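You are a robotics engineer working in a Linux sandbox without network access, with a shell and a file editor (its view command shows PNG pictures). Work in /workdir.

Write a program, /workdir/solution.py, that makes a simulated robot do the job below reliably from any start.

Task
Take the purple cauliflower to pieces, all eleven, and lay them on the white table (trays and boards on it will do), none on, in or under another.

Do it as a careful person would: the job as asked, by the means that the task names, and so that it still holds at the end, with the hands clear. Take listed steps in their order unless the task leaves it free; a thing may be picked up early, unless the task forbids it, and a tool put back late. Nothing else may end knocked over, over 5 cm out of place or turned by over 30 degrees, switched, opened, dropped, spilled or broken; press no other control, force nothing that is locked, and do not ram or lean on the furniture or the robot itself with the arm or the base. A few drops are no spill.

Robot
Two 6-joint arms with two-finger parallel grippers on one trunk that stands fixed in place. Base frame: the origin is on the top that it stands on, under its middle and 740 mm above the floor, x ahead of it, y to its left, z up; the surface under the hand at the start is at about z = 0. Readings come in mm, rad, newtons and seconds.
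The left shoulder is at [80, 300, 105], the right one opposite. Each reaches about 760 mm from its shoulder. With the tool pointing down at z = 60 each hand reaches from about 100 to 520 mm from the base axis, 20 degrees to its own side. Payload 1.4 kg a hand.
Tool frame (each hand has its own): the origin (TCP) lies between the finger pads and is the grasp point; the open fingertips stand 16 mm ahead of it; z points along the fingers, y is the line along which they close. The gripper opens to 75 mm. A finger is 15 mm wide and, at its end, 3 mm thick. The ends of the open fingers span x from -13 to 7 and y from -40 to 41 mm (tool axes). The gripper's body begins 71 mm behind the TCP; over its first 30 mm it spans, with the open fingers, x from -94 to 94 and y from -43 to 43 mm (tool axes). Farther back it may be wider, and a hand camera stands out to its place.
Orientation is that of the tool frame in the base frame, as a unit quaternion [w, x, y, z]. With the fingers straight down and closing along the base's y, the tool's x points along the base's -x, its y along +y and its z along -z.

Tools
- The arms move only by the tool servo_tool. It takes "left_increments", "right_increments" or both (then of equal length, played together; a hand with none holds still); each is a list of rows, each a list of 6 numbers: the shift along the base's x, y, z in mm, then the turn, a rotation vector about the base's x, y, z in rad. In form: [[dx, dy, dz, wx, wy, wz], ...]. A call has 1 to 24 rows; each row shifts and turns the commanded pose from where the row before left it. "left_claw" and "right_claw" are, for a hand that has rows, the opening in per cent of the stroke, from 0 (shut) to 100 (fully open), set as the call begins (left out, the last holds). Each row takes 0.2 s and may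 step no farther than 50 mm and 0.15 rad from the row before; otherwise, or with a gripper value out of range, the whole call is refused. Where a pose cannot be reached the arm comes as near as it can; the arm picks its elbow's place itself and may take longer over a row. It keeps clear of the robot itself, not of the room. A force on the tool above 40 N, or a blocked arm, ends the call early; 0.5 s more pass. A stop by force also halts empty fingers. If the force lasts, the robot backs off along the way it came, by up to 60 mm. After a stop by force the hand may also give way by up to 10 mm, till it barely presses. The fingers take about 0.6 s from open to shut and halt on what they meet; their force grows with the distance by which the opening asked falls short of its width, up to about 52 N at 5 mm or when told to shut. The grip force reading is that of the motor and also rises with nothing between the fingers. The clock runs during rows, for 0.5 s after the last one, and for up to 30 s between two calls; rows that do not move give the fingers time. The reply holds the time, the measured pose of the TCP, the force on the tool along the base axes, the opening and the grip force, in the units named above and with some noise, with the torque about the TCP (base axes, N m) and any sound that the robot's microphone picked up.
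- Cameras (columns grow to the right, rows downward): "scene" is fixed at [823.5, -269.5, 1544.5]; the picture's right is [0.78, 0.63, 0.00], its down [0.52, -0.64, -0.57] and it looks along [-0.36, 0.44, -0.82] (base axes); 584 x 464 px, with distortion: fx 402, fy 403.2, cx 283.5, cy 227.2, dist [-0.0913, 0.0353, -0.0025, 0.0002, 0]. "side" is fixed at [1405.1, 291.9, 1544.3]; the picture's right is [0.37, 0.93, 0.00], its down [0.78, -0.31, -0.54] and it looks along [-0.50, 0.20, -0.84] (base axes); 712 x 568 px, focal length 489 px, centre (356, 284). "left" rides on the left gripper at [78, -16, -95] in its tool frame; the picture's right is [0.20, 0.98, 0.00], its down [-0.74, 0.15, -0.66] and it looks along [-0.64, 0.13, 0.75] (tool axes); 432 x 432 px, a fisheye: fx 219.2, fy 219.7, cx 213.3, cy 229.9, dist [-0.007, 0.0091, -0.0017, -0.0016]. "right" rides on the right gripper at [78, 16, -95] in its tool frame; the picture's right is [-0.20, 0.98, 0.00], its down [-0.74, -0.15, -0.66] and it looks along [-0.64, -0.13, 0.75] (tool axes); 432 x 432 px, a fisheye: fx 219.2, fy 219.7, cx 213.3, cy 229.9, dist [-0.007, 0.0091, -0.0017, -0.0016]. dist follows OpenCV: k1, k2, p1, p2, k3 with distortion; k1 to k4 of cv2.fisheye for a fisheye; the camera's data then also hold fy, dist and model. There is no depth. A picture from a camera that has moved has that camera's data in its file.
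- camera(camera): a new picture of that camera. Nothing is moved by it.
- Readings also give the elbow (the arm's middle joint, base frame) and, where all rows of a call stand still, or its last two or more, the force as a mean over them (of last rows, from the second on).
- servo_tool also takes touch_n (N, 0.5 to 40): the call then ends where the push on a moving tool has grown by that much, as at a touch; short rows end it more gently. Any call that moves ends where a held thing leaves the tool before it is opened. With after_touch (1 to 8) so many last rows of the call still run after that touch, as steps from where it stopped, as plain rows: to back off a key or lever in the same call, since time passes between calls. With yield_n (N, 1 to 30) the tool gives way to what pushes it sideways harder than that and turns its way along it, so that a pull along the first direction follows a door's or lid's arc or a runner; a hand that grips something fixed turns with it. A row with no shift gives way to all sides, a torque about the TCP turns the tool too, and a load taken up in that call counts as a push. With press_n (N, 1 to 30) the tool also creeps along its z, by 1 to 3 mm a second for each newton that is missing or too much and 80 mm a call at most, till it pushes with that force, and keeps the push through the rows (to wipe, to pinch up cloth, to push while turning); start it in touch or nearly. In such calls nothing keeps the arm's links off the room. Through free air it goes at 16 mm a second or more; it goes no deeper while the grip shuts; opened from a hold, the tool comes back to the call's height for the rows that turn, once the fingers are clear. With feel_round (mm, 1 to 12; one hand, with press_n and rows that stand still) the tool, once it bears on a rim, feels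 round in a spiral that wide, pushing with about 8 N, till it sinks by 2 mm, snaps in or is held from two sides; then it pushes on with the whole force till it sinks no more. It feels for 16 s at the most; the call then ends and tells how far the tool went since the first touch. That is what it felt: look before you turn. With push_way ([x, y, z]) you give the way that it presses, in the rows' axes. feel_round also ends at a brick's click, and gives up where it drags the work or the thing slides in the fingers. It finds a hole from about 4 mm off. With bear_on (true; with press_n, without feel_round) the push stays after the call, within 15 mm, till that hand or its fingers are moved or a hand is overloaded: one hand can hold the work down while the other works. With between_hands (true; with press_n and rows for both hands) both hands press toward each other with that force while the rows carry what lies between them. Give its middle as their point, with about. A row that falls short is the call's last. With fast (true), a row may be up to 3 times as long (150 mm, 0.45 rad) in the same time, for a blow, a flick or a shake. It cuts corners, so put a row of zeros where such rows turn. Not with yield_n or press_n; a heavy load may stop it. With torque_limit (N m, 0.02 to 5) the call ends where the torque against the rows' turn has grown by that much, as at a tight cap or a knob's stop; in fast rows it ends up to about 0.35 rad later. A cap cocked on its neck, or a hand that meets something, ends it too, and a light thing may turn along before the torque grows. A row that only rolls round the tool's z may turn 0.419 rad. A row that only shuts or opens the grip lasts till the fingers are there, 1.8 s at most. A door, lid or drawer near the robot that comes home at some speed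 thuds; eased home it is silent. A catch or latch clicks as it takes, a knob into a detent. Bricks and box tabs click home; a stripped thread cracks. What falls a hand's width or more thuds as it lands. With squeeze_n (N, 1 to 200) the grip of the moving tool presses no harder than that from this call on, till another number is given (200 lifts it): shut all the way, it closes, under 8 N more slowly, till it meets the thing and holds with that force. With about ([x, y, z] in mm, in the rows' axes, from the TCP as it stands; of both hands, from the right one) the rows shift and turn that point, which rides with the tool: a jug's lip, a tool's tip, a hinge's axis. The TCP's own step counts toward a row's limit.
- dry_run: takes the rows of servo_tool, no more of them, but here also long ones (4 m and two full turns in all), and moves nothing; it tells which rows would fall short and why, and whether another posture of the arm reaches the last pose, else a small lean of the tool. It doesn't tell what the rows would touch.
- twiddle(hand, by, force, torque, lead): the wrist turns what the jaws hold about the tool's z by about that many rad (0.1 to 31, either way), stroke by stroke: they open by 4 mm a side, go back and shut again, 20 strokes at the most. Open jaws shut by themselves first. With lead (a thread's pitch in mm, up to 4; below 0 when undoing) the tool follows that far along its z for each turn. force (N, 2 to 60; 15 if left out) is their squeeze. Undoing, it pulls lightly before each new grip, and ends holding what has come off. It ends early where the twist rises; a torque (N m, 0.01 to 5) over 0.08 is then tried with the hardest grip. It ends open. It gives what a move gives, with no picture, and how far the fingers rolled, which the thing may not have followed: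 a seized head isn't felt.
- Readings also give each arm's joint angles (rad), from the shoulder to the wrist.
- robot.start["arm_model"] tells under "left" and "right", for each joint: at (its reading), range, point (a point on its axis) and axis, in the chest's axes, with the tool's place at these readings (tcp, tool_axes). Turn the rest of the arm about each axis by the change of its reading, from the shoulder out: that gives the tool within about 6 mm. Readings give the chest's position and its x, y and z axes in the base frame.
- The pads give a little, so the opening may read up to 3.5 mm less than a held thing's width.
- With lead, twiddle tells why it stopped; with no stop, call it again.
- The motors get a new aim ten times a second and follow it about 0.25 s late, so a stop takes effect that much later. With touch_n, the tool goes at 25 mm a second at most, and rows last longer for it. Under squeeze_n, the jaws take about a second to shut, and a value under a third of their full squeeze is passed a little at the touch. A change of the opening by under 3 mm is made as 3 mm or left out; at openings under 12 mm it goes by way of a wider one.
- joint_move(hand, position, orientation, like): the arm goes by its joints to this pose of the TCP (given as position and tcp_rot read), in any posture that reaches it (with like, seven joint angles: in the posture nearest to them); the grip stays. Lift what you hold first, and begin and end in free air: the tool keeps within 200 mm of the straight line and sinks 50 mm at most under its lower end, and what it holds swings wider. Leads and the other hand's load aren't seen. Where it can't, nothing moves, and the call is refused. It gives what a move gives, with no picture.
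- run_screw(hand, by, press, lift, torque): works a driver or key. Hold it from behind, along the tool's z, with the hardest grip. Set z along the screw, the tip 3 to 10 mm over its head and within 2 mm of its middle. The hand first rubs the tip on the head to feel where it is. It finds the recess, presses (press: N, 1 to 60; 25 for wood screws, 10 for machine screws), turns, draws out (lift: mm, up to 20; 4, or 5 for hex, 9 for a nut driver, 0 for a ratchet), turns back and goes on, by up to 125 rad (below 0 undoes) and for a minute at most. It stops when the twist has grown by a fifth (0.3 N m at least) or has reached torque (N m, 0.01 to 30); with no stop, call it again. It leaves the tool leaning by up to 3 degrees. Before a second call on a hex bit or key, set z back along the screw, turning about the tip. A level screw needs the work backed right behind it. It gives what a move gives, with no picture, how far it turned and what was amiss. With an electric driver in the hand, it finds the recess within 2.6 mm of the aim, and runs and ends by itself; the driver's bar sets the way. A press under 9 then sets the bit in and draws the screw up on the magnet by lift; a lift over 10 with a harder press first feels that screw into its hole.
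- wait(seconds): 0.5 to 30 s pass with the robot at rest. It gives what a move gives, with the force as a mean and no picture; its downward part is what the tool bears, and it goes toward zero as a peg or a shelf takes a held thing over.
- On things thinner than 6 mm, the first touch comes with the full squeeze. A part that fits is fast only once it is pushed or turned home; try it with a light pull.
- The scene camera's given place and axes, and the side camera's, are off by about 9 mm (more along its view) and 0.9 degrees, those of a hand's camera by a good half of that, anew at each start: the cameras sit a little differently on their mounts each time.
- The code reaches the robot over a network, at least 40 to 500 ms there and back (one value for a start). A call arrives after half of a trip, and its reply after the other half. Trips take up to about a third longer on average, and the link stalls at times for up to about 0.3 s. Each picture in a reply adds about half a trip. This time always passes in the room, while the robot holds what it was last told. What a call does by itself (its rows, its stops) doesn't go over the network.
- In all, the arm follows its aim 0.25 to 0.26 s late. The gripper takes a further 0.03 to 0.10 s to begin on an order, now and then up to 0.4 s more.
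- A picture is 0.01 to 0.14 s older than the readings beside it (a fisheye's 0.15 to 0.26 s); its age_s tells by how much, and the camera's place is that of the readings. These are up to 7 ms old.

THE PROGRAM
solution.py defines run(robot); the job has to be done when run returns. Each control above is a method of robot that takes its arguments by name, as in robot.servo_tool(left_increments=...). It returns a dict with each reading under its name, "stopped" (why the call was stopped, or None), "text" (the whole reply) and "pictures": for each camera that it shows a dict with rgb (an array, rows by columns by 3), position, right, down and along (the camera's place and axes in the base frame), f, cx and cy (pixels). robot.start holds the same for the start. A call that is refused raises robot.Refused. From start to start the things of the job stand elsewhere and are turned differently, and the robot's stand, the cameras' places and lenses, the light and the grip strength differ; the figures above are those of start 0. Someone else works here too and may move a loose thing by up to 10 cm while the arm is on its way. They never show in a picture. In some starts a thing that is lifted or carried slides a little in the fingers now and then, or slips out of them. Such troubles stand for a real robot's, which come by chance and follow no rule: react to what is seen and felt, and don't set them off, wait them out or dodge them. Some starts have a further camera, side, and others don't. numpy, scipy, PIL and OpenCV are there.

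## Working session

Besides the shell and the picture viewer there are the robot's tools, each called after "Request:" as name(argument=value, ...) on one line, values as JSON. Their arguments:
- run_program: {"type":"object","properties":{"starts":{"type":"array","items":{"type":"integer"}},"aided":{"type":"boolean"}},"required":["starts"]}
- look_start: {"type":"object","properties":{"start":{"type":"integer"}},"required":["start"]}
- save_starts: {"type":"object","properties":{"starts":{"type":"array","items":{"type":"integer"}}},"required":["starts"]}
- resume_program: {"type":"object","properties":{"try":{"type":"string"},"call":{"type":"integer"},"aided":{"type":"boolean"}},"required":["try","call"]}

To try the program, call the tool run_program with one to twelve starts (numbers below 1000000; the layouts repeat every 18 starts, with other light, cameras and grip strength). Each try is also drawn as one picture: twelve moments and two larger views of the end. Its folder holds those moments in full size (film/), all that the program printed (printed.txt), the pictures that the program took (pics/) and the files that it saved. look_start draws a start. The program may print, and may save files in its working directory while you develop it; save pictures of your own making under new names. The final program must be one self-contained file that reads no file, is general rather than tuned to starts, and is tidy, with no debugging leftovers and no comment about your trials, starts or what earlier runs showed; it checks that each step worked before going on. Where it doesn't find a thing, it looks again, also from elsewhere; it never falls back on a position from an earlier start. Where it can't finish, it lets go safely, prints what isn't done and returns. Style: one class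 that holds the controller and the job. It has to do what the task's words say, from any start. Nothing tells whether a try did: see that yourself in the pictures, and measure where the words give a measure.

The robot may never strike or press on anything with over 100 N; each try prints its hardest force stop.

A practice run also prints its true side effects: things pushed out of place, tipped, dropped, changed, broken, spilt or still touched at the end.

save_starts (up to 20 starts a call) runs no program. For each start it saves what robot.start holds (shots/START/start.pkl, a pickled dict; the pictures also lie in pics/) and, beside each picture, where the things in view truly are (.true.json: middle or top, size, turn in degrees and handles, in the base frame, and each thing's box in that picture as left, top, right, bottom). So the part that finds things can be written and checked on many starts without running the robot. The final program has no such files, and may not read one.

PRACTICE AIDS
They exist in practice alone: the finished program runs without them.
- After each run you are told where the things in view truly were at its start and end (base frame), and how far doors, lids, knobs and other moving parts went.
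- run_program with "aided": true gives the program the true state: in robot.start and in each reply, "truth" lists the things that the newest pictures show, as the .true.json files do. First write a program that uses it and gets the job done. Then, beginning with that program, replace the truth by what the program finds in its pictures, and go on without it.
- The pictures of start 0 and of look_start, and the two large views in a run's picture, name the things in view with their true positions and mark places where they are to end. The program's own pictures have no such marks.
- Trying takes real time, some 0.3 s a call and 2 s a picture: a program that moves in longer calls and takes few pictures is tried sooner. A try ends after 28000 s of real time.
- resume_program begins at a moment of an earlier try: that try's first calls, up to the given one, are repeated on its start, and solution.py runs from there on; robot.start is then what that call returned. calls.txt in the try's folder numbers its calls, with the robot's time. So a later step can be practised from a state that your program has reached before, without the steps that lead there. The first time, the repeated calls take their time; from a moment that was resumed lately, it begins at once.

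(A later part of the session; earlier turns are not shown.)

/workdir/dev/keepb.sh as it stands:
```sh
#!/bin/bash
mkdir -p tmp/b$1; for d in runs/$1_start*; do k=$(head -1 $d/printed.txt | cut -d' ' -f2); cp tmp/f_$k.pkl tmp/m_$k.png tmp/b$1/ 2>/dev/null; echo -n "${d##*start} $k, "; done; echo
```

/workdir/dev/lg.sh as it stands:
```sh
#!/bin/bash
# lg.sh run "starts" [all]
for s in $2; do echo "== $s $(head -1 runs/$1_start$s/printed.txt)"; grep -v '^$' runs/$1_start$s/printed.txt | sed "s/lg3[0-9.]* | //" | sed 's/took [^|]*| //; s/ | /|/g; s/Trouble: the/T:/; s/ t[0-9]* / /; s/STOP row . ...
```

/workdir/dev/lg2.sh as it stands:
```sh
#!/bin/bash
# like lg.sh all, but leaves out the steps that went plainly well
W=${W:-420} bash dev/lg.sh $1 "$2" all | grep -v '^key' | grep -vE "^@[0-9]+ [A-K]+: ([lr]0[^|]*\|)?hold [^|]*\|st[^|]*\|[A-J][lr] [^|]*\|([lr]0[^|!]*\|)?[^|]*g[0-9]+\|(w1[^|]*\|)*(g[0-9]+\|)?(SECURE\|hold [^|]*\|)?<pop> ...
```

Request:
run_program(starts=[114,115,116,117,118,119,120,121,122,123,124,126])

```text
start 114: the program ran to its end; ended at 1415 s after 574 calls; force stops 1, the hardest at 93 N; side effects: none; picture: runs/151_start114/film.png
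truly, at the start (base frame, mm): white table top [345.0, -31.0, 0.0], turned 90.0 degrees; purple cauliflower middle [203.0, 1.0, 31.0], turned 100.0 degrees; purple floret middle [192.0, 62.0, 30.0], turned 100.0 degrees; purple floret middle [195.0, 51.0, 55.0], turned 100.0 degrees; purple floret middle [218.0, 54.0, 33.0], turned 100.0 degrees; purple floret middle [199.0, 25.0, 71.0], turned 100.0 degrees; purple floret middle [222.0, 33.0, 56.0], turned 100.0 degrees; purple floret middle [237.0, 32.0, 32.0], turned 100.0 degrees; purple floret middle [210.0, 0.0, 67.0], turned 100.0 degrees; purple floret middle [237.0, 6.0, 38.0], turned 100.0 degrees; purple floret middle [209.0, -18.0, 55.0], turned 100.0 degrees; purple floret middle [228.0, -14.0, 35.0], turned 100.0 degrees; yellow parts board middle [217.0, 24.0, 6.0], turned -80.0 degrees
truly, at the end (base frame, mm): white table top [345.0, -31.0, 0.0], turned 90.0 degrees; purple cauliflower middle [349.0, 248.0, 9.0], turned -14.0 degrees; purple floret middle [233.0, -42.0, 34.0], turned -168.0 degrees; purple floret middle [376.0, -239.0, 14.0], turned 144.0 degrees; purple floret middle [205.0, -145.0, 26.0], turned -154.0 degrees; purple floret middle [345.0, 139.0, 27.0], turned 164.0 degrees; purple floret middle [393.0, -53.0, 16.0], turned -90.0 degrees; purple floret middle [405.0, -145.0, 27.0], turned 22.0 degrees; purple floret middle [481.0, -287.0, 14.0], turned 127.0 degrees; purple floret middle [470.0, -134.0, 13.0], turned -44.0 degrees; purple floret middle [290.0, -264.0, 20.0], turned -83.0 degrees; purple floret middle [331.0, -151.0, 20.0], turned 38.0 degrees; yellow parts board middle [216.0, 24.0, 6.0], turned -80.0 degrees

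start 115: the program ran to its end; ended at 867 s after 384 calls; force stops 0; side effects: none; picture: runs/151_start115/film.png
truly, at the start (base frame, mm): white table top [345.0, 19.0, 0.0], turned 90.0 degrees; purple cauliflower middle [177.0, 43.0, 31.0], turned 83.0 degrees; purple floret middle [185.0, 105.0, 30.0], turned 83.0 degrees; purple floret middle [185.0, 94.0, 55.0], turned 83.0 degrees; purple floret middle [208.0, 90.0, 33.0], turned 83.0 degrees; purple floret middle [181.0, 68.0, 71.0], turned 83.0 degrees; purple floret middle [205.0, 69.0, 56.0], turned 83.0 degrees; purple floret middle [220.0, 63.0, 32.0], turned 83.0 degrees; purple floret middle [185.0, 40.0, 67.0], turned 83.0 degrees; purple floret middle [211.0, 38.0, 38.0], turned 83.0 degrees; purple floret middle [178.0, 23.0, 55.0], turned 83.0 degrees; purple floret middle [197.0, 21.0, 35.0], turned 83.0 degrees; yellow parts board middle [198.0, 62.0, 6.0], turned -97.0 degrees
truly, at the end (base frame, mm): white table top [345.0, 19.0, 0.0], turned 90.0 degrees; purple cauliflower middle [429.0, 240.0, 9.0], turned -15.0 degrees; purple floret middle [566.0, -149.0, 22.0], turned 155.0 degrees; purple floret middle [425.0, -216.0, 21.0], turned -28.0 degrees; purple floret middle [212.0, -103.0, 26.0], turned -143.0 degrees; purple floret middle [348.0, 155.0, 14.0], turned 146.0 degrees; purple floret middle [341.0, -43.0, 28.0], turned -78.0 degrees; purple floret middle [498.0, -33.0, 13.0], turned -155.0 degrees; purple floret middle [497.0, -271.0, 14.0], turned 116.0 degrees; purple floret middle [569.0, -237.0, 13.0], turned -56.0 degrees; purple floret middle [446.0, -134.0, 14.0], turned 149.0 degrees; purple floret middle [307.0, -178.0, 20.0],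 turned 35.0 degrees; yellow parts board middle [198.0, 62.0, 6.0], turned -97.0 degrees
truly, parts that move: window handle turns from 0 (shut) to 90 (open) degrees: 0 at the start, 0 to 0 on the way, 0 at the end

start 116: the program ran to its end; ended at 1280 s after 572 calls; force stops 0; side effects: none; picture: runs/151_start116/film.png
truly, at the start (base frame, mm): white table top [345.0, -131.0, 0.0], turned 90.0 degrees; purple cauliflower middle [199.0, -155.0, 31.0], turned 91.0 degrees; purple floret middle [198.0, -93.0, 30.0], turned 91.0 degrees; purple floret middle [199.0, -104.0, 55.0], turned 91.0 degrees; purple floret middle [199.0, -130.0, 71.0], turned 91.0 degrees; purple floret middle [223.0, -126.0, 56.0], turned 91.0 degrees; purple floret middle [238.0, -129.0, 32.0], turned 91.0 degrees; purple floret middle [207.0, -157.0, 67.0], turned 91.0 degrees; purple floret middle [233.0, -155.0, 38.0], turned 91.0 degrees; purple floret middle [203.0, -174.0, 55.0], turned 91.0 degrees; purple floret middle [222.0, -174.0, 35.0], turned 91.0 degrees; yellow parts board middle [217.0, -134.0, 6.0], turned -89.0 degrees; crank knob middle [305.0, -350.0, -222.0], turned 90.0 degrees; green hopper middle [395.0, -240.0, -220.0], turned -90.0 degrees; blue parts board middle [305.0, -265.0, -244.0], turned -90.0 degrees; hopper lid middle [305.0, -185.0, -229.0], turned -90.0 degrees
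truly, at the end (base frame, mm): white table top [345.0, -131.0, 0.0], turned 90.0 degrees; purple cauliflower middle [395.0, -95.0, 8.0], turned -161.0 degrees; purple floret middle [530.0, 50.0, 22.0], turned -68.0 degrees; purple floret middle [434.0, 130.0, 21.0], turned -55.0 degrees; purple floret middle [201.0, 139.0, 26.0], turned 118.0 degrees; purple floret middle [420.0, 251.0, 13.0], turned -106.0 degrees; purple floret middle [423.0, 20.0, 28.0], turned -172.0 degrees; purple floret middle [524.0, 152.0, 12.0], turned 114.0 degrees; purple floret middle [324.0, 245.0, 20.0], turned -100.0 degrees; purple floret middle [281.0, 163.0, 13.0], turned -98.0 degrees; purple floret middle [528.0, 294.0, 14.0], turned 134.0 degrees; purple floret middle [413.0, -5.0, 8.0], turned 151.0 degrees; yellow parts board middle [217.0, -134.0, 6.0], turned -89.0 degrees

start 117: the program ran to its end; ended at 822 s after 406 calls; force stops 0; side effects: none; picture: runs/151_start117/film.png
truly, at the start (base frame, mm): white table top [345.0, -31.0, 0.0], turned 90.0 degrees; purple cauliflower middle [183.0, -66.0, 31.0], turned 92.0 degrees; purple floret middle [181.0, -4.0, 30.0], turned 92.0 degrees; purple floret middle [183.0, -15.0, 55.0], turned 92.0 degrees; purple floret middle [206.0, -15.0, 33.0], turned 92.0 degrees; purple floret middle [183.0, -41.0, 71.0], turned 92.0 degrees; purple floret middle [206.0, -37.0, 56.0], turned 92.0 degrees; purple floret middle [191.0, -68.0, 67.0], turned 92.0 degrees; purple floret middle [187.0, -86.0, 55.0], turned 92.0 degrees; yellow parts board middle [200.0, -45.0, 6.0], turned -88.0 degrees; crank knob middle [305.0, -250.0, -222.0], turned 90.0 degrees; grinding ring middle [310.0, 195.0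, -231.0], turned -90.0 degrees; green hopper middle [395.0, -140.0, -220.0], turned -90.0 degrees; feed paddle middle [310.0, 115.0, -231.0], turned -90.0 degrees; blue parts board middle [305.0, -165.0, -244.0], turned -90.0 degrees; bearing wheel middle [220.0, 195.0, -233.0], turned -90.0 degrees
truly, at the end (base frame, mm): white table top [345.0, -31.0, 0.0], turned 90.0 degrees; purple cauliflower middle [353.0, 247.0, 9.0], turned -14.0 degrees; purple floret middle [232.0, 9.0, 34.0], turned -164.0 degrees; purple floret middle [505.0, -215.0, 14.0], turned 143.0 degrees; purple floret middle [234.0, -99.0, 38.0], turned -146.0 degrees; purple floret middle [503.0, 260.0, 14.0], turned 179.0 degrees; purple floret middle [352.0, -39.0, 28.0], turned -80.0 degrees; purple floret middle [577.0, -151.0, 13.0], turned -166.0 degrees; purple floret middle [411.0, -259.0, 20.0], turned -78.0 degrees; purple floret middle [487.0, -87.0, 13.0], turned -39.0 degrees; purple floret middle [328.0, -190.0, 20.0], turned 112.0 degrees; purple floret middle [410.0, -153.0, 20.0], turned 30.0 degrees; yellow parts board middle [200.0, -45.0, 6.0], turned -88.0 degrees
truly, parts that move: window handle turns from 0 (shut) to 90 (open) degrees: 0 at the start, 0 to 0 on the way, 0 at the end

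start 118: the program ran to its end; ended at 829 s after 396 calls; force stops 0; side effects: none; picture: runs/151_start118/film.png
truly, at the start (base frame, mm): white table top [345.0, -31.0, 0.0], turned 90.0 degrees; purple cauliflower middle [195.0, -7.0, 31.0], turned 92.0 degrees; purple floret middle [193.0, 54.0, 30.0], turned 92.0 degrees; purple floret middle [195.0, 43.0, 55.0], turned 92.0 degrees; purple floret middle [217.0, 43.0, 33.0], turned 92.0 degrees; purple floret middle [195.0, 17.0, 71.0], turned 92.0 degrees; purple floret middle [218.0, 22.0, 56.0], turned 92.0 degrees; purple floret middle [234.0, 18.0, 32.0], turned 92.0 degrees; purple floret middle [202.0, -9.0, 67.0], turned 92.0 degrees; purple floret middle [229.0, -7.0, 38.0], turned 92.0 degrees; purple floret middle [199.0, -27.0, 55.0], turned 92.0 degrees; purple floret middle [218.0, -26.0, 35.0], turned 92.0 degrees; yellow parts board middle [212.0, 14.0, 6.0], turned -88.0 degrees
truly, at the end (base frame, mm): white table top [345.0, -31.0, 0.0], turned 90.0 degrees; purple cauliflower middle [326.0, 249.0, 9.0], turned -13.0 degrees; purple floret middle [208.0, -53.0, 34.0], turned -164.0 degrees; purple floret middle [315.0, -213.0, 14.0], turned 131.0 degrees; purple floret middle [346.0, 32.0, 26.0], turned -138.0 degrees; purple floret middle [472.0, 252.0, 27.0], turned 166.0 degrees; purple floret middle [528.0, -98.0, 16.0], turned -99.0 degrees; purple floret middle [480.0, -14.0, 13.0], turned -150.0 degrees; purple floret middle [417.0, -220.0, 12.0], turned -5.0 degrees; purple floret middle [401.0, -110.0, 13.0], turned -37.0 degrees; purple floret middle [526.0, -212.0, 14.0], turned 146.0 degrees; purple floret middle [256.0, -160.0, 20.0],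 turned 54.0 degrees; yellow parts board middle [212.0, 14.0, 6.0], turned -88.0 degrees
truly, parts that move: window handle turns from 0 (shut) to 90 (open) degrees: 0 at the start, 0 to 0 on the way, 0 at the end

start 119: the program ran to its end; ended at 797 s after 389 calls; force stops 0; side effects: none; picture: runs/151_start119/film.png
truly, at the start (base frame, mm): white table top [345.0, 19.0, 0.0], turned 90.0 degrees; purple cauliflower middle [183.0, 55.0, 31.0], turned 78.0 degrees; purple floret middle [197.0, 115.0, 30.0], turned 78.0 degrees; purple floret middle [196.0, 104.0, 55.0], turned 78.0 degrees; purple floret middle [189.0, 79.0, 71.0], turned 78.0 degrees; purple floret middle [213.0, 77.0, 56.0], turned 78.0 degrees; purple floret middle [227.0, 70.0, 32.0], turned 78.0 degrees; purple floret middle [190.0, 51.0, 67.0], turned 78.0 degrees; purple floret middle [217.0, 46.0, 38.0], turned 78.0 degrees; purple floret middle [182.0, 35.0, 55.0], turned 78.0 degrees; purple floret middle [201.0, 31.0, 35.0], turned 78.0 degrees; yellow parts board middle [206.0, 71.0, 6.0], turned -102.0 degrees
truly, at the end (base frame, mm): purple cauliflower middle [496.0, 235.0, 9.0], turned -14.0 degrees; purple floret middle [292.0, -106.0, 22.0], turned 175.0 degrees; purple floret middle [504.0, -219.0, 14.0], turned 123.0 degrees; purple floret middle [389.0, 170.0, 27.0], turned 153.0 degrees; purple floret middle [388.0, -97.0, 16.0], turned -89.0 degrees; purple floret middle [493.0, -15.0, 27.0], turned 30.0 degrees; purple floret middle [388.0, -216.0, 12.0], turned -19.0 degrees; purple floret middle [502.0, -105.0, 13.0], turned -42.0 degrees; purple floret middle [266.0, -243.0, 14.0], turned 138.0 degrees; purple floret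 middle [196.0, -131.0, 20.0], turned 70.0 degrees; yellow parts board middle [205.0, 71.0, 6.0], turned -102.0 degrees
truly, parts that move: window handle turns from 0 (shut) to 90 (open) degrees: 0 at the start, 0 to 0 on the way, 0 at the end

start 120: the program ran to its end; ended at 909 s after 408 calls; force stops 0; side effects: none; picture: runs/151_start120/film.png
truly, at the start (base frame, mm): white table top [331.0, 45.0, 0.0], turned -180.0 degrees; purple cauliflower middle [360.0, -97.0, 31.0], turned -171.0 degrees; purple floret middle [299.0, -107.0, 30.0], turned -171.0 degrees; purple floret middle [310.0, -104.0, 55.0], turned -171.0 degrees; purple floret middle [307.0, -81.0, 33.0], turned -171.0 degrees; purple floret middle [335.0, -101.0, 71.0], turned -171.0 degrees; purple floret middle [328.0, -78.0, 56.0], turned -171.0 degrees; purple floret middle [330.0, -62.0, 32.0], turned -171.0 degrees; purple floret middle [361.0, -90.0, 67.0], turned -171.0 degrees; purple floret middle [356.0, -63.0, 38.0], turned -171.0 degrees; purple floret middle [379.0, -91.0, 55.0], turned -171.0 degrees; purple floret middle [376.0, -72.0, 35.0], turned -171.0 degrees; yellow parts board middle [337.0, -83.0, 6.0], turned 9.0 degrees
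truly, at the end (base frame, mm): white table top [331.0, 45.0, 0.0], turned -180.0 degrees; purple cauliflower middle [320.0, 194.0, 9.0], turned -25.0 degrees; purple floret middle [169.0, 101.0, 22.0], turned -146.0 degrees; purple floret middle [530.0, -46.0, 14.0], turned 129.0 degrees; purple floret middle [157.0, -85.0, 26.0], turned -130.0 degrees; purple floret middle [509.0, -226.0, 13.0], turned 116.0 degrees; purple floret middle [270.0, -248.0, 28.0], turned -122.0 degrees; purple floret middle [421.0, -143.0, 25.0], turned -159.0 degrees; purple floret middle [354.0, -246.0, 20.0], turned -71.0 degrees; purple floret middle [568.0, -166.0, 13.0], turned -50.0 degrees; purple floret middle [312.0, -131.0, 26.0], turned 167.0 degrees; purple floret middle [299.0, 69.0, 20.0], turned 72.0 degrees; yellow parts board middle [337.0, -83.0, 6.0], turned 9.0 degrees
truly, parts that move: window handle turns from 0 (shut) to 90 (open) degrees: 0 at the start, 0 to 0 on the way, 0 at the end

start 121: the program ran to its end; ended at 891 s after 384 calls; force stops 0; side effects: none; picture: runs/151_start121/film.png
truly, at the start (base frame, mm): white table top [345.0, -31.0, 0.0], turned 90.0 degrees; purple cauliflower middle [201.0, 0.0, 31.0], turned 98.0 degrees; purple floret middle [192.0, 62.0, 30.0], turned 98.0 degrees; purple floret middle [195.0, 51.0, 55.0], turned 98.0 degrees; purple floret middle [198.0, 25.0, 71.0], turned 98.0 degrees; purple floret middle [208.0, -1.0, 67.0], turned 98.0 degrees; purple floret middle [207.0, -19.0, 55.0], turned 98.0 degrees; yellow parts board middle [216.0, 23.0, 6.0], turned -82.0 degrees; crank knob middle [305.0, -250.0, -222.0], turned 90.0 degrees; grinding ring middle [310.0, 195.0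, -231.0], turned -90.0 degrees; green hopper middle [395.0, -140.0, -220.0], turned -90.0 degrees; bearing wheel middle [220.0, 195.0, -233.0], turned -90.0 degrees; blue parts board middle [305.0, -165.0, -244.0], turned -90.0 degrees; blue parts board middle [305.0, 115.0, -231.0], turned -90.0 degrees; hopper lid middle [305.0, -85.0, -229.0], turned -90.0 degrees; crank middle [210.0, -166.0, -228.0], turned -90.0 degrees
truly, at the end (base frame, mm): white table top [345.0, -31.0, 0.0], turned 90.0 degrees; purple cauliflower middle [402.0, 250.0, 9.0], turned -17.0 degrees; purple floret middle [212.0, -135.0, 22.0], turned -175.0 degrees; purple floret middle [382.0, -215.0, 27.0], turned -66.0 degrees; purple floret middle [343.0, -22.0, 26.0], turned -149.0 degrees; purple floret middle [337.0, 150.0, 14.0], turned 173.0 degrees; purple floret middle [434.0, -36.0, 17.0], turned -86.0 degrees; purple floret middle [267.0, -234.0, 12.0], turned 152.0 degrees; purple floret middle [467.0, -249.0, 20.0], turned -77.0 degrees; purple floret middle [464.0, -144.0, 13.0], turned -37.0 degrees; purple floret middle [564.0, -215.0, 14.0], turned -71.0 degrees; purple floret middle [340.0, -128.0, 20.0], turned 43.0 degrees; yellow parts board middle [216.0, 23.0, 6.0], turned -82.0 degrees
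truly, parts that move: window handle turns from 0 (shut) to 90 (open) degrees: 0 at the start, 0 to 0 on the way, 0 at the end

start 122: the program ran to its end; ended at 946 s after 394 calls; force stops 0; side effects: none; picture: runs/151_start122/film.png
truly, at the start (base frame, mm): white table top [345.0, -31.0, 0.0], turned 90.0 degrees; purple cauliflower middle [201.0, -46.0, 31.0], turned 95.0 degrees; purple floret middle [196.0, 16.0, 30.0], turned 95.0 degrees; purple floret middle [198.0, 5.0, 55.0], turned 95.0 degrees; purple floret middle [221.0, 6.0, 33.0], turned 95.0 degrees; purple floret middle [199.0, -21.0, 71.0], turned 95.0 degrees; purple floret middle [223.0, -15.0, 56.0], turned 95.0 degrees; purple floret middle [238.0, -18.0, 32.0], turned 95.0 degrees; purple floret middle [209.0, -47.0, 67.0], turned 95.0 degrees; purple floret middle [235.0, -44.0, 38.0], turned 95.0 degrees; purple floret middle [206.0, -65.0, 55.0], turned 95.0 degrees; purple floret middle [225.0, -63.0, 35.0], turned 95.0 degrees; yellow parts board middle [217.0, -23.0, 6.0], turned -85.0 degrees
truly, at the end (base frame, mm): white table top [345.0, -31.0, 0.0], turned 90.0 degrees; purple cauliflower middle [320.0, 242.0, 9.0], turned -10.0 degrees; purple floret middle [225.0, -101.0, 34.0], turned 180.0 degrees; purple floret middle [385.0, -217.0, 27.0], turned -68.0 degrees; purple floret middle [571.0, -227.0, 26.0], turned -180.0 degrees; purple floret middle [484.0, 246.0, 27.0], turned 169.0 degrees; purple floret middle [338.0, -132.0, 24.0], turned -116.0 degrees; purple floret middle [490.0, -41.0, 13.0], turned -155.0 degrees; purple floret middle [479.0, -287.0, 14.0], turned 117.0 degrees; purple floret middle [246.0, -210.0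, 13.0], turned -42.0 degrees; purple floret middle [457.0, -153.0, 21.0], turned -84.0 degrees; purple floret middle [553.0, -150.0, 20.0], turned 28.0 degrees; yellow parts board middle [217.0, -23.0, 6.0], turned -85.0 degrees

start 123: the program ran to its end; ended at 776 s after 376 calls; force stops 0; side effects: none; picture: runs/151_start123/film.png
truly, at the start (base frame, mm): white table top [345.0, -81.0, 0.0], turned 90.0 degrees; purple cauliflower middle [194.0, -41.0, 31.0], turned 95.0 degrees; purple floret middle [190.0, 21.0, 30.0], turned 95.0 degrees; purple floret middle [192.0, 10.0, 55.0], turned 95.0 degrees; purple floret middle [215.0, 11.0, 33.0], turned 95.0 degrees; purple floret middle [193.0, -16.0, 71.0], turned 95.0 degrees; purple floret middle [217.0, -10.0, 56.0], turned 95.0 degrees; purple floret middle [232.0, -13.0, 32.0], turned 95.0 degrees; purple floret middle [202.0, -42.0, 67.0], turned 95.0 degrees; purple floret middle [229.0, -39.0, 38.0], turned 95.0 degrees; purple floret middle [199.0, -60.0, 55.0], turned 95.0 degrees; purple floret middle [218.0, -58.0, 35.0], turned 95.0 degrees; yellow parts board middle [211.0, -19.0, 6.0], turned -85.0 degrees
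truly, at the end (base frame, mm): white table top [345.0, -81.0, 0.0], turned 90.0 degrees; purple cauliflower middle [317.0, 220.0, 9.0], turned -24.0 degrees; purple floret middle [586.0, -195.0, 22.0], turned 151.0 degrees; purple floret middle [398.0, -252.0, 27.0], turned -70.0 degrees; purple floret middle [326.0, -170.0, 26.0], turned -170.0 degrees; purple floret middle [470.0, 250.0, 14.0], turned 168.0 degrees; purple floret middle [355.0, -91.0, 16.0], turned -90.0 degrees; purple floret middle [541.0, -119.0, 13.0], turned -162.0 degrees; purple floret middle [499.0, -259.0, 20.0], turned -77.0 degrees; purple floret middle [259.0, -258.0, 13.0], turned -47.0 degrees; purple floret middle [219.0, 21.0, 20.0], turned 16.0 degrees; purple floret middle [448.0, -165.0, 20.0], turned 32.0 degrees; yellow parts board middle [211.0, -19.0, 6.0], turned -85.0 degrees

start 124: the program ran to its end; ended at 1420 s after 485 calls; force stops 0; side effects: none; picture: runs/151_start124/film.png
truly, at the start (base frame, mm): white table top [345.0, -31.0, 0.0], turned 90.0 degrees; purple cauliflower middle [199.0, 7.0, 31.0], turned 107.0 degrees; purple floret middle [180.0, 66.0, 30.0], turned 107.0 degrees; purple floret middle [185.0, 56.0, 55.0], turned 107.0 degrees; purple floret middle [207.0, 62.0, 33.0], turned 107.0 degrees; purple floret middle [192.0, 31.0, 71.0], turned 107.0 degrees; purple floret middle [214.0, 42.0, 56.0], turned 107.0 degrees; purple floret middle [229.0, 42.0, 32.0], turned 107.0 degrees; purple floret middle [206.0, 7.0, 67.0], turned 107.0 degrees; purple floret middle [232.0, 16.0, 38.0], turned 107.0 degrees; purple floret middle [207.0, -11.0, 55.0], turned 107.0 degrees; purple floret middle [225.0, -5.0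, 35.0], turned 107.0 degrees; yellow parts board middle [210.0, 32.0, 6.0], turned -73.0 degrees
truly, at the end (base frame, mm): white table top [345.0, -31.0, 0.0], turned 90.0 degrees; purple cauliflower middle [649.0, -214.0, 40.0], turned 132.0 degrees; purple floret middle [635.0, -201.0, 98.0], turned 132.0 degrees; purple floret middle [339.0, -213.0, 14.0], turned 122.0 degrees; purple floret middle [616.0, -194.0, 79.0], turned 132.0 degrees; purple floret middle [321.0, 157.0, 14.0], turned 170.0 degrees; purple floret middle [629.0, -178.0, 56.0], turned 132.0 degrees; purple floret middle [608.0, -196.0, 51.0], turned 132.0 degrees; purple floret middle [474.0, -269.0, 20.0], turned -82.0 degrees; purple floret middle [620.0, -199.0, 28.0], turned 132.0 degrees; purple floret middle [421.0, -148.0, 14.0], turned 161.0 degrees; purple floret middle [634.0, -210.0, 14.0], turned 132.0 degrees; yellow parts board middle [210.0, 32.0, 6.0], turned -73.0 degrees

start 126: the program ran to its end; ended at 1132 s after 463 calls; force stops 0; side effects: none; picture: runs/151_start126/film.png
truly, at the start (base frame, mm): white table top [468.0, -45.0, 0.0], turned 0.0 degrees; purple cauliflower middle [436.0, 103.0, 31.0], turned 4.0 degrees; purple floret middle [498.0, 108.0, 30.0], turned 4.0 degrees; purple floret middle [487.0, 105.0, 55.0], turned 4.0 degrees; purple floret middle [488.0, 82.0, 33.0], turned 4.0 degrees; purple floret middle [461.0, 104.0, 71.0], turned 4.0 degrees; purple floret middle [467.0, 81.0, 56.0], turned 4.0 degrees; purple floret middle [464.0, 65.0, 32.0], turned 4.0 degrees; purple floret middle [435.0, 95.0, 67.0], turned 4.0 degrees; purple floret middle [438.0, 69.0, 38.0], turned 4.0 degrees; purple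 floret middle [417.0, 98.0, 55.0], turned 4.0 degrees; purple floret middle [419.0, 80.0, 35.0], turned 4.0 degrees; yellow parts board middle [458.0, 87.0, 6.0], turned -176.0 degrees
truly, at the end (base frame, mm): white table top [468.0, -45.0, 0.0], turned 0.0 degrees; purple cauliflower middle [448.0, -86.0, 9.0], turned -154.0 degrees; purple floret middle [152.0, 83.0, 22.0], turned -108.0 degrees; purple floret middle [293.0, 245.0, 27.0], turned -91.0 degrees; purple floret middle [533.0, 181.0, 28.0], turned 164.0 degrees; purple floret middle [463.0, 248.0, 14.0], turned -175.0 degrees; purple floret middle [447.0, 43.0, 28.0], turned -163.0 degrees; purple floret middle [361.0, 152.0, 39.0], turned 153.0 degrees; purple floret middle [375.0, 273.0, 20.0], turned -89.0 degrees; purple floret middle [453.0, 144.0, 25.0], turned -90.0 degrees; purple floret middle [264.0, 143.0, 21.0], turned 46.0 degrees; purple floret middle [575.0, 268.0, 20.0], turned 5.0 degrees; yellow parts board middle [459.0, 87.0, 6.0], turned -176.0 degrees
truly, parts that move: window handle turns from 0 (shut) to 90 (open) degrees: 0 at the start, 0 to 0 on the way, 0 at the end
```

```bash
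cd /workdir; bash dev/keepb.sh 151; W=560 bash dev/lg2.sh 151 "114 124 116" | sed -E 's/TRAVEL ([lr]) [-0-9.,]+ now [-0-9.,]+ want/TRAVEL \1 want/g; s/\["[a-z]+ joints allow[^]]*\]"//g'
```

```text
114 d5683, 115 d6133, 116 d5269, 117 d3687, 118 d188, 119 d8045, 120 d2707, 121 d3391, 122 d4265, 123 d5437, 124 d6123, 126 d1634, 
== 114 key d5683
new 240,16|new 226,12|new 237,6|new 222,41|
@8 ABCDEFGHIJK: new 209,34|id l 209,34,30 True 0.70 189,6,12 yaw104 up 0.00,0.01,1.00|cal 1,0,-1,-1,1,-1 2,-1,-1,-1,1,-1 mount 5:7,1,-12 4:-2,-3,-3|
@16 ABCDEFGHIJK: Dl f0.4 s1 c1|25,-35,70/22,-1,77 g32|w10 23,-28,68 g32|w12 20,-20,65 g32|w12 16,-15,63 g32|w13 10,-13,61 g35|<pop>|w14 8,-9,55 g34|l0.52 -1,16,-41 5° |lay 339,140|
@63 ABCEFGHIJK: r0.41!|r0.14 2,-6,-2 3° |st1 367,-20,100 up1.0|Kl f0.0 s1|17,-17,-1/17,-16,40 g38|g37|hold 0.68 1,-3,0 -1,-1,0° g37.0|<pop>|
@85 ABCEFGHIJK: hold 0.63 -1,-2,2 -1,-1,0° g37.0|st6 284,58,220 up0.9|Gr f0.0 s1|-14,-17,72/10,-17,78 g22|g20|+F10 (8:1) wig g20,37|lay 497,-252|
@113 ABCEFHIJK: hold 0.72 1,-2,1 -2,-1,-1° g37.0|st5 336,72,125 up0.4|Br f0.0 s-1|72,-15,39/50,-17,63 g30|w12 72,-15,36 g30|w12 73,-13,36 g30|STOP row 12 (right hand): held thing left tool|w12 76,-14,40 g28|w13 72,-13,46 g0|T: grip is too shallow
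@141 ABCEFHIJK: INSPECT|hold 0.82 0,-2,1 -2,0,0° g37.0|st0 313,10,91 up0.9|0.55|
@146 ABCEFHIJK: hold 0.75 1,-2,1 -2,0,-1° g37.0|st6 322,28,109 up0.4|Br f0.4 s-1|69,-14,36/46,-16,60 g31|w12 65,-15,28 g31|w12 62,-17,26 g31|<pop>|w12 51,-29,24 g30|<snap>|g26|<pop>|+F21 (19:18) g26,37|lay 399,-242|
@209 ACEFHJK: hold 0.76 -4,-1,-1 -3,-15,-4° g36.6|st24 379,55,428 up0.9|Jr f7.8 s-1|PINCH 30,35|-14,-37,4/-14,-36,42 g35|g37|SECURE|LEFTr|l0.49 -8,-5,-7 22° |T: head swings in the fingers
<thud, thud>|
@235 ACEFHJK: r0.00!|r0.00!|st2 390,15,211 up1.0|Kl f0.0 s1|l0.51 -34,-19,-18 15° |l0.38!|l0.42 0,9,13 3° |T: fingers met nothing
@260 ACEFHJK: new 401,-4|id l 401,-4,30 True 0.74 389,-68,-2 yaw112 up -0.02,-0.01,1.00|
@264 ACEFHJK: Sr f6.1 s-1 c6|STOP row 1 (right hand): force on tool passed its limit at 93 N (readings are from after stop)|-8,2,11/-7,-15,11 g14|T: grip is too shallow
@285 ACEFHJK: new 374,48 467,-285|id l 374,48,30 True 0.74 375,-26,-1 yaw120 up -0.02,-0.02,1.00|
@289 ACEFHJK: Sr f6.1 s-1 c6|-12,-16,6/-11,-39,8 g20|g18|LEFTr|T: fingers slid off
@310 ACEFHJK: new 375,100 465,-284|id l 375,100,30 False 0.34|new 373,106|id l 373,106,30 False 0.33|new 469,-293 415,59|id r 415,59,30 False 0.33|Trouble: no place to look from
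new 412,92|id l 412,92,30 True 0.65 373,20,-5 yaw127 up -0.02,-0.03,1.00|
@327 ACEFHJK: Sr f6.7 s-1 c7|-40,9,7/-40,-18,6 g23|g22|r0.70 4,1,-1 2° |
@369 ACEFHJK: INSPECT|hold 0.68 1,-3,-2 1,1,1° g38.0|st0 311,6,92 up1.0|0.61|
@551 K: INSPECT|hold 0.76 1,0,-1 -9,0,-3° g35.6|st0 314,4,89 up0.9|0.00|
@558 K: new 371,2|lay 370,261|SURVEY|9|9|8|5|
END @574 cpu160 K
== 124 key d6123
new 244,41|new 217,13|new 235,2|new 217,30|new 208,29|new 221,11|
@14 ABCDEFGHIJK: new 206,9|id l 206,9,30 True 0.72 168,0,11 yaw106 up -0.01,-0.00,1.00|r0.60 -28,-13,0 3° |cal -2,0,0,2,0,0 3,0,-1,-2,0,0 mount 5:-5,-2,7 4:1,-5,2|
@22 ABCDEFGHIJK: Dl f0.0 s1 c0|24,-35,69/21,-1,77 g32|w10 18,-32,65 g36|w12 4,-28,65 g36|<pop>|w12 1,-19,58 g34|l0.55 -5,13,-40 4° |lay 321,149|
@173 ACEFHJK: hold 0.88 0,0,1 -8,4,0° g35.5|st16 511,-7,200 up0.4|Jr f6.4 s-1|-17,-37,6/-18,-37,43 g34|g34|SECURE|LEFTr|<thud>|l0.26!|l0.22!|T: head swings in the fingers
@199 ACEFHJK: r0.00!|r0.00!|st2 454,-45,119 up0.6|Kl f0.0 s1|l0.24!|T: head is not where it was
@216 ACEFHJK: new 338,-177|new 339,-159 674,-168|id l 339,-159,30 False 0.47|id r 674,-168,30 False 0.34|new 648,-149 341,-195 396,-137|Trouble: no place to look from
id l 396,-137,30 True 0.53 311,-116,74 yaw-149 up -0.15,-0.04,-0.99|
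@231 ACEFHJK: Sl f6.1 s-1 c6|l0.35!|T: head is not where it was
@239 ACEFHJK: new 338,-178|new 339,-160 676,-169|id l 339,-160,30 False 0.47|id r 676,-169,30 False 0.37|new 647,-149 340,-195 396,-139|Trouble: no place to look from
new 333,-176|id l 333,-176,30 False 0.38|Trouble: no place to look from
new 703,-132|Trouble: no place to look from
T: head is not to be found
@257 ACEFHJK: new 339,-178|new 339,-160 674,-170|id l 339,-160,30 False 0.47|id r 674,-170,30 False 0.42|new 644,-150 340,-196 395,-138|Trouble: no place to look from
id l 395,-138,30 False 0.48|new 338,-171|id l 338,-171,30 False 0.40|Trouble: no place to look from
new 706,-131|Trouble: no place to look from
T: head is not to be found
@277 ACEFHJK: new 338,-177|id l 338,-177,30 False 0.39|new 340,-161 678,-171|id l 340,-161,30 False 0.48|id r 678,-171,30 False 0.39|new 649,-149 341,-195 396,-136|Trouble: no place to look from
id l 396,-136,30 True 0.50 306,-130,74 yaw-137 up -0.15,-0.03,-0.99|
@293 ACEFHJK: Sl f5.6 s-1 c6|l0.33!|T: head is not where it was
@301 ACEFHJK: new 339,-178|new 339,-159 677,-171|id l 339,-159,30 False 0.44|id r 677,-171,30 False 0.42|new 650,-149 340,-195 397,-139|Trouble: no place to look from
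new 332,-174|id l 332,-174,30 False 0.41|Trouble: no place to look from
new 704,-132|Trouble: no place to look from
T: head is not to be found
@319 ACEFHJK: new 339,-177|new 340,-159 677,-171|id l 340,-159,30 False 0.41|id r 677,-171,30 False 0.37|new 648,-150 341,-195 398,-140|Trouble: no place to look from
new 333,-174|id l 333,-174,30 False 0.42|Trouble: no place to look from
new 703,-132|Trouble: no place to look from
T: head is not to be found
@337 ACEFHJK: new 338,-178|new 339,-159 676,-172|id l 339,-159,30 False 0.45|id r 676,-172,30 False 0.37|new 647,-149 340,-195 396,-138|Trouble: no place to look from
id l 396,-138,30 False 0.47|new 337,-170|id l 337,-170,30 False 0.49|Trouble: no place to look from
new 704,-131 408,-161|Trouble: no place to look from
T: head is not to be found
@357 ACEFHJK: new 338,-177|id l 338,-177,30 False 0.46|new 340,-160 676,-170|id l 340,-160,30 False 0.47|id r 676,-170,30 False 0.36|new 649,-150 341,-195 396,-138|Trouble: no place to look from
id l 396,-138,30 False 0.46|new 338,-170|id l 338,-170,30 False 0.45|Trouble: no place to look from
new 703,-132|Trouble: no place to look from
T: head is not to be found
@379 ACEFHJK: new 338,-177|new 339,-159 674,-167|id l 339,-159,30 False 0.46|id r 674,-167,30 False 0.42|new 646,-150 340,-195 396,-139|Trouble: no place to look from
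id l 396,-139,30 False 0.47|new 337,-169|id l 337,-169,30 False 0.40|Trouble: no place to look from
new 708,-130|Trouble: no place to look from
T: head is not to be found
@399 ACEFHJK: new 338,-177|id l 338,-177,30 False 0.39|new 340,-160 678,-172|id l 340,-160,30 False 0.46|id r 678,-172,30 False 0.35|new 650,-149 341,-195 396,-138|Trouble: no place to look from
id l 396,-138,30 True 0.53 306,-129,73 yaw-137 up -0.14,-0.05,-0.99|
@415 ACEFHJK: Sl f5.6 s-1 c6|l0.26!|T: head is not where it was
@423 ACEFHJK: new 339,-177|new 340,-159 675,-170|id l 340,-159,30 False 0.48|id r 675,-170,30 False 0.41|new 650,-149 341,-195 396,-137|Trouble: no place to look from
id l 396,-137,30 False 0.45|new 338,-170|id l 338,-170,30 False 0.45|Trouble: no place to look from
new 705,-131 408,-161|Trouble: no place to look from
T: head is not to be found
@443 ACEFHJK: new 338,-176|id l 338,-176,30 False 0.42|new 341,-161 678,-172|id l 341,-161,30 False 0.43|id r 678,-172,30 False 0.39|new 644,-151 340,-196 397,-141|Trouble: no place to look from
new 333,-174|id l 333,-174,30 False 0.43|Trouble: no place to look from
new 704,-131|Trouble: no place to look from
T: head is not to be found
@463 ACEFHJK: new 338,-176|id l 338,-176,30 False 0.40|new 340,-160 679,-172|id l 340,-160,30 False 0.43|id r 679,-172,30 False 0.39|new 651,-149 341,-195 396,-137|Trouble: no place to look from
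id l 396,-137,30 False 0.49|new 337,-170|id l 337,-170,30 False 0.43|Trouble: no place to look from
new 705,-131|Trouble: no place to look from
T: head is not to be found
Not done: 6 florets are still on the core.
END @485 cpu476 ACEFHJK
== 116 key d5269
new 231,-131|new 219,-140|new 225,-116|new 226,-129|new 232,-125|new 258,-128|new 211,-126|new 233,-129|new 247,-142|
@24 ABCDEFGHIJK: new 217,-114|id l 217,-114,30 True 0.64 194,-148,13 yaw93 up 0.01,0.01,1.00|cal 2,0,-1,-2,1,-1 1,1,0,0,1,-1 mount 2:1,-4,-1 3:9,3,-5|
@32 ABCDEFGHIJK: TURN|Dl f1.8 s1 c1|24,-35,72/21,-1,79 g32|w5 18,-35,73 g32|l0.60 -10,-2,3 1° |yaw170|
@51 ABCDEFGHIJK: Dl f0.4 s-1 c2|21,-33,71/18,2,79 g34|w10 21,-28,70 g34|w12 20,-25,63 g34|w12 20,-21,59 g34|w13 21,-18,56 g34|w14 21,-17,55 g34|<pop>|<snap>|w16 20,-12,54 g33|<pop>|w18 20,-12,53 g34|l0.61 3,4,-38 2° |lay 440,242|
@111 ABCEFGHIJK: st1 327,4,111 up1.0|Kr f0.0 s-1|15,-15,-1/15,-15,40 g38|g37|hold 0.86 -1,1,0 0,0,0° g36.9|
@162 ABCEFHIJK: hold 0.74 -1,2,0 -2,0,-1° g36.7|st5 241,-16,152 up0.5|Bl f0.0 s-1|71,-17,45/52,-19,65 g25|w12 71,-17,45 g22|w12 66,-18,53 g0|T: grip is too shallow
@185 ABCEFHIJK: INSPECT|hold 0.59 -1,2,0 -1,-1,-2° g36.7|st0 341,0,87 up0.9|0.54|
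@190 ABCEFHIJK: hold 0.79 -2,1,0 0,-1,-1° g36.7|st6 273,-18,162 up0.5|Bl f0.0 s-1|71,-17,43/48,-18,66 g29|w12 70,-13,40 g29|w12 71,-11,39 g29|w12 71,-10,40 g26|LEFTl|w13 73,-10,51 g0|T: grip is too shallow
@218 ABCEFHIJK: INSPECT|hold 0.57 -2,1,1 2,-8,-1° g36.5|st0 338,8,86 up0.9|0.56|
@253 ACEFHIJK: r0.33!|r0.51 5,7,3 22° |HOLD 0.51 -4,0,3 9,-28,-5° g36.3|st11 402,-48,139 up0.4|Il f0.0 s1|-33,-24,19/0,-23,34 g34|g26|SECURE|hold 0.82 -2,2,-3 -2,0,0° g37.1|<pop>|+F17 (14:13) g21,37|lay 562,256|
@297 ACEFHJK: hold 0.83 -4,0,-1 3,-1,-1° g36.8|st13 407,45,143 up0.1|Jl f6.4 s-1|-19,-35,6/-20,-35,43 g34|g34|LEFTl|<pop>|+F24 (22:22) g0,36|T: floret slipped out of the fingers
@326 ACEFHJK: INSPECT|HOLD 0.80 -5,-2,0 8,-3,-5° g36.0|st0 343,13,89 up1.0|CENSUS ACEFHK|0.63|
@332 ACEFHK: hold 0.79 -4,-1,-2 7,-2,-5° g36.0|st8 251,-5,300 up0.9|Hl f0.0 s1|-5,-45,5/-5,-46,50 g42|g38|BLOCKEDl|<pop>|+F21 (19:20) g38,36|new 458,122|lay 300,142|
@395 ACFK: r0.55 -4,-1,9 22° |HOLD 0.55 -5,-4,-9 22,4,-19° g32.8|st5 320,-53,140 up0.2|Fl f0.7 s1|22,-48,5/23,-47,40 g32|g29|SECURE|Trouble: a pose is out of reach
@420 ACFK: st8 542,73,136 up0.6|Kr f0.0 s-1|23,-16,-2/24,-17,37 g36|g35|HOLD 0.87 11,-1,-6 1,3,-1° g34.7|SECURE|hold 0.77 -1,0,-1 1,-1,-1° g37.1|
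@451 ACFK: INSPECT|hold 0.76 -2,0,-1 1,-1,-1° g36.8|st0 347,9,79 up0.9|0.72|
@550 K: INSPECT|r0.76 6,2,1 7° |HOLD 0.76 -8,-2,4 -1,-4,-10° g35.5|st0 346,-3,95 up0.9|0.00|
@557 K: new 460,45|lay 388,-117|SURVEY|2|8|9|
END @572 cpu143 K
```

```bash
cd /workdir; sed -n '264,284p' runs/151_start114/calls.txt | cut -c1-230; echo; W=330 bash dev/lg.sh 151 116 all | sed -n '/^@297/,$p' | grep -oE '^@[0-9]+ [A-K]+|lay [-0-9,]+|new [-0-9, ]+' | tr '\n' ' '; echo; W=400 bash dev/lg2.sh 151 "115 117 118 119 120 121 122 123 126" | grep -vE '^new|^@[0-9]+ K:|^@[0-9]+ ABCDEFGHIJK: (new|Dl f0)|^END' | sed -E 's/TRAVEL ([lr]) [-0-9.,]+ now [-0-9.,]+ want/TRAVEL \1 want/g; s/\["[a-z]+ joints allow[^]]*\]"//g'
```

```text
264 646.0 s camera
265 655.8 s servo_tool
266 661.2 s servo_tool
267 661.5 s camera
268 665.2 s servo_tool
269 665.6 s camera
270 668.1 s servo_tool
271 668.4 s camera
272 670.5 s servo_tool
273 672.1 s servo_tool
274 673.8 s servo_tool
275 675.8 s servo_tool
276 677.7 s servo_tool
277 679.5 s servo_tool
278 681.4 s servo_tool
279 683.7 s servo_tool
280 685.4 s servo_tool
281 687.5 s servo_tool
282 689.4 s servo_tool
283 692.6 s servo_tool
284 694.5 s servo_tool

@297 ACEFHJK @326 ACEFHJK @332 ACEFHK new 458,122 lay 300,142 @364 ACEFK lay 423,17 @395 ACFK @420 ACFK @451 ACFK @458 ACFK new 513,271 lay 551,155 @492 ACK lay 199,136 @522 AK lay 539,50 @550 K @556 K @557 K new 460,45 lay 388,-117 
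== 115 key d6133
== 117 key d3687
@330 AK: HOLD 0.71 -8,1,3 -6,0,-2° g32.8|st5 316,29,106 up0.3|Ar f0.0 s1|55,-12,3/55,-12,35 g29|g26|SECURE|HOLD 0.78 11,-1,9 -1,3,-2° g34.4|lg37.0|HOLD 0.78 7,-1,2 -1,1,-1° g36.1|<pop>|+F21 (19:20) g24,35|lay 221,11|
== 118 key d188
@178 ACEFHJK: hold 0.83 -1,-1,-1 -3,-6,-3° g36.6|st21 543,-7,238 up0.6|Jr f9.3 s-1|PINCH 40,36|-25,-34,4/-25,-34,43 g36|g33|SECURE|hold 0.60 1,-2,-4 1,0,0° g37.8|<pop>|+F20 (17:21) g33,38|new 391,-212|lay 256,-158|
== 119 key d8045
== 120 key d2707
@22 ABCDEFGHIJK: Dr f0.4 s1 c0|25,-36,70/22,-2,77 g32|w10 24,-28,65 g33|w12 22,-19,62 g33|w12 19,-11,58 g33|<pop>|w13 16,-5,55 g33|r0.61 -6,13,-40 0° |new 427,-62 421,-33|lay 451,-252|
@51 ABCEFGHIJK: Sr f7.5 s-1 c8|-42,-1,1/-42,-28,2 g23|g22|r0.30 1,-3,2 1° |
@177 ACEFHJK: hold 0.74 -4,-1,1 -3,-6,-3° g35.8|st19 531,36,223 up0.5|Jr f9.3 s-1|-18,-37,7/-18,-37,47 g36|g34|SECURE|l0.40!|l0.37 1,1,0 0° |l0.41!|l0.43 -7,2,0 2° |HOLD 0.43 -8,0,5 3,-2,-1° g36.8|l0.43 6,-2,-1 1° |l0.41!|l0.39 1,0,0 0° |lg37.1|l0.41!|l0.44 -5,1,0 2° |hold 0.44 -4,-1,4 2,0,-1° g36.5|<pop>|+F20 (17:19) g33,36|lay 288,56|
== 121 key d3391
== 122 key d4265
@176 ACEFHJK: hold 0.66 3,-2,-1 -4,6,0° g36.5|st18 432,154,213 up0.7|Jr f9.3 s-1|-18,-35,4/-18,-34,45 g38|g34|SECURE|l0.41!|l0.39 5,-10,-6 9° |HOLD 0.39 5,-6,-11 4,-7,3° g36.3|l0.48 -4,11,6 11° |lg37.5|HOLD 0.47 5,-3,-9 1,0,-2° g36.8|<pop>|+F20 (17:21) g34,37|lay 558,-155|
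== 123 key d5437
@78 ABCEFGHIJK: r0.47 -1,-6,-2 5° |st1 347,-24,102 up1.0|Kl f0.0 s1|l0.88 7,-5,3 2° |15,-16,-2/15,-16,39 g38|g37|hold 0.82 1,-2,-1 -1,-1,0° g36.9|<pop>|
@100 ABCEFGHIJK: hold 0.89 1,-2,-1 -2,-1,0° g36.9|st6 283,72,219 up0.9|Gr f0.0 s1|-15,-16,69/10,-16,75 g23|g16|<thud>|<pop>|+F21 (19:19) g14,37|lay 511,-254|
@134 ABCEFHIJK: INSPECT|hold 0.74 0,-2,-2 -2,-3,-1° g36.7|st0 323,1,84 up0.9|CENSUS ABCEFHJK|0.62|
@167 ACEFHJK: hold 0.89 0,-1,-1 -4,-1,0° g36.6|st18 498,61,206 up0.4|Jr f6.4 s-1|PINCH 31,35|-15,-36,6/-15,-36,45 g35|g33|SECURE|hold 0.59 2,-2,-4 -1,0,-1° g36.7|<pop>|+F22 (20:21) g33,37|lay 447,-162|
== 126 key d1634
@24 ABCDEFGHIJK: TURN|Dl f7.1 s-1 c13|30,-40,77/26,-2,84 g35|LEFTl|w5 32,-35,79 g34|l0.00!|T: head is not where it should be
@52 ABCDEFGHIJK: TURN|Dl f7.1 s-1 c3|32,-38,75/29,-1,82 g35|w5 38,-33,75 g34|l0.69 16,10,0 3° |yaw-107|
@72 ABCDEFGHIJK: TURN|Dr f1.8 s1 c84|25,-34,69/21,2,78 g34|w5 13,-28,66 g34|<pop>|r0.73 -3,-5,3 11° |yaw-160|
@113 ABCEFGHIJK: Gl f1.8 s1 c2|l0.63 -1,-4,6 1° |-14,-9,69/10,-9,74 g22|g19|l0.17 3,21,2 11° |
@131 ABCEFGHIJK: st0 348,11,112 up1.0|Kr f0.0 s-1|18,-14,0/19,-14,41 g37|g36|hold 0.61 2,1,-1 0,2,-1° g36.2|
@154 ABCEFGHIJK: INSPECT|hold 0.69 2,1,0 0,2,-1° g36.2|st0 341,-4,76 up0.9|0.60|
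@246 ACEFHJK: hold 0.78 1,0,1 4,1,-4° g35.8|st13 396,54,126 up0.2|Jl f6.4 s-1|-18,-35,6/-19,-36,45 g35|g33|SECURE|lg40.0|HOLD 0.50 2,1,5 -1,2,3° g39.0|hold 0.57 4,1,3 0,3,0° g38.0|<pop>|+F22 (20:20) g33,38|lay 573,255|
```

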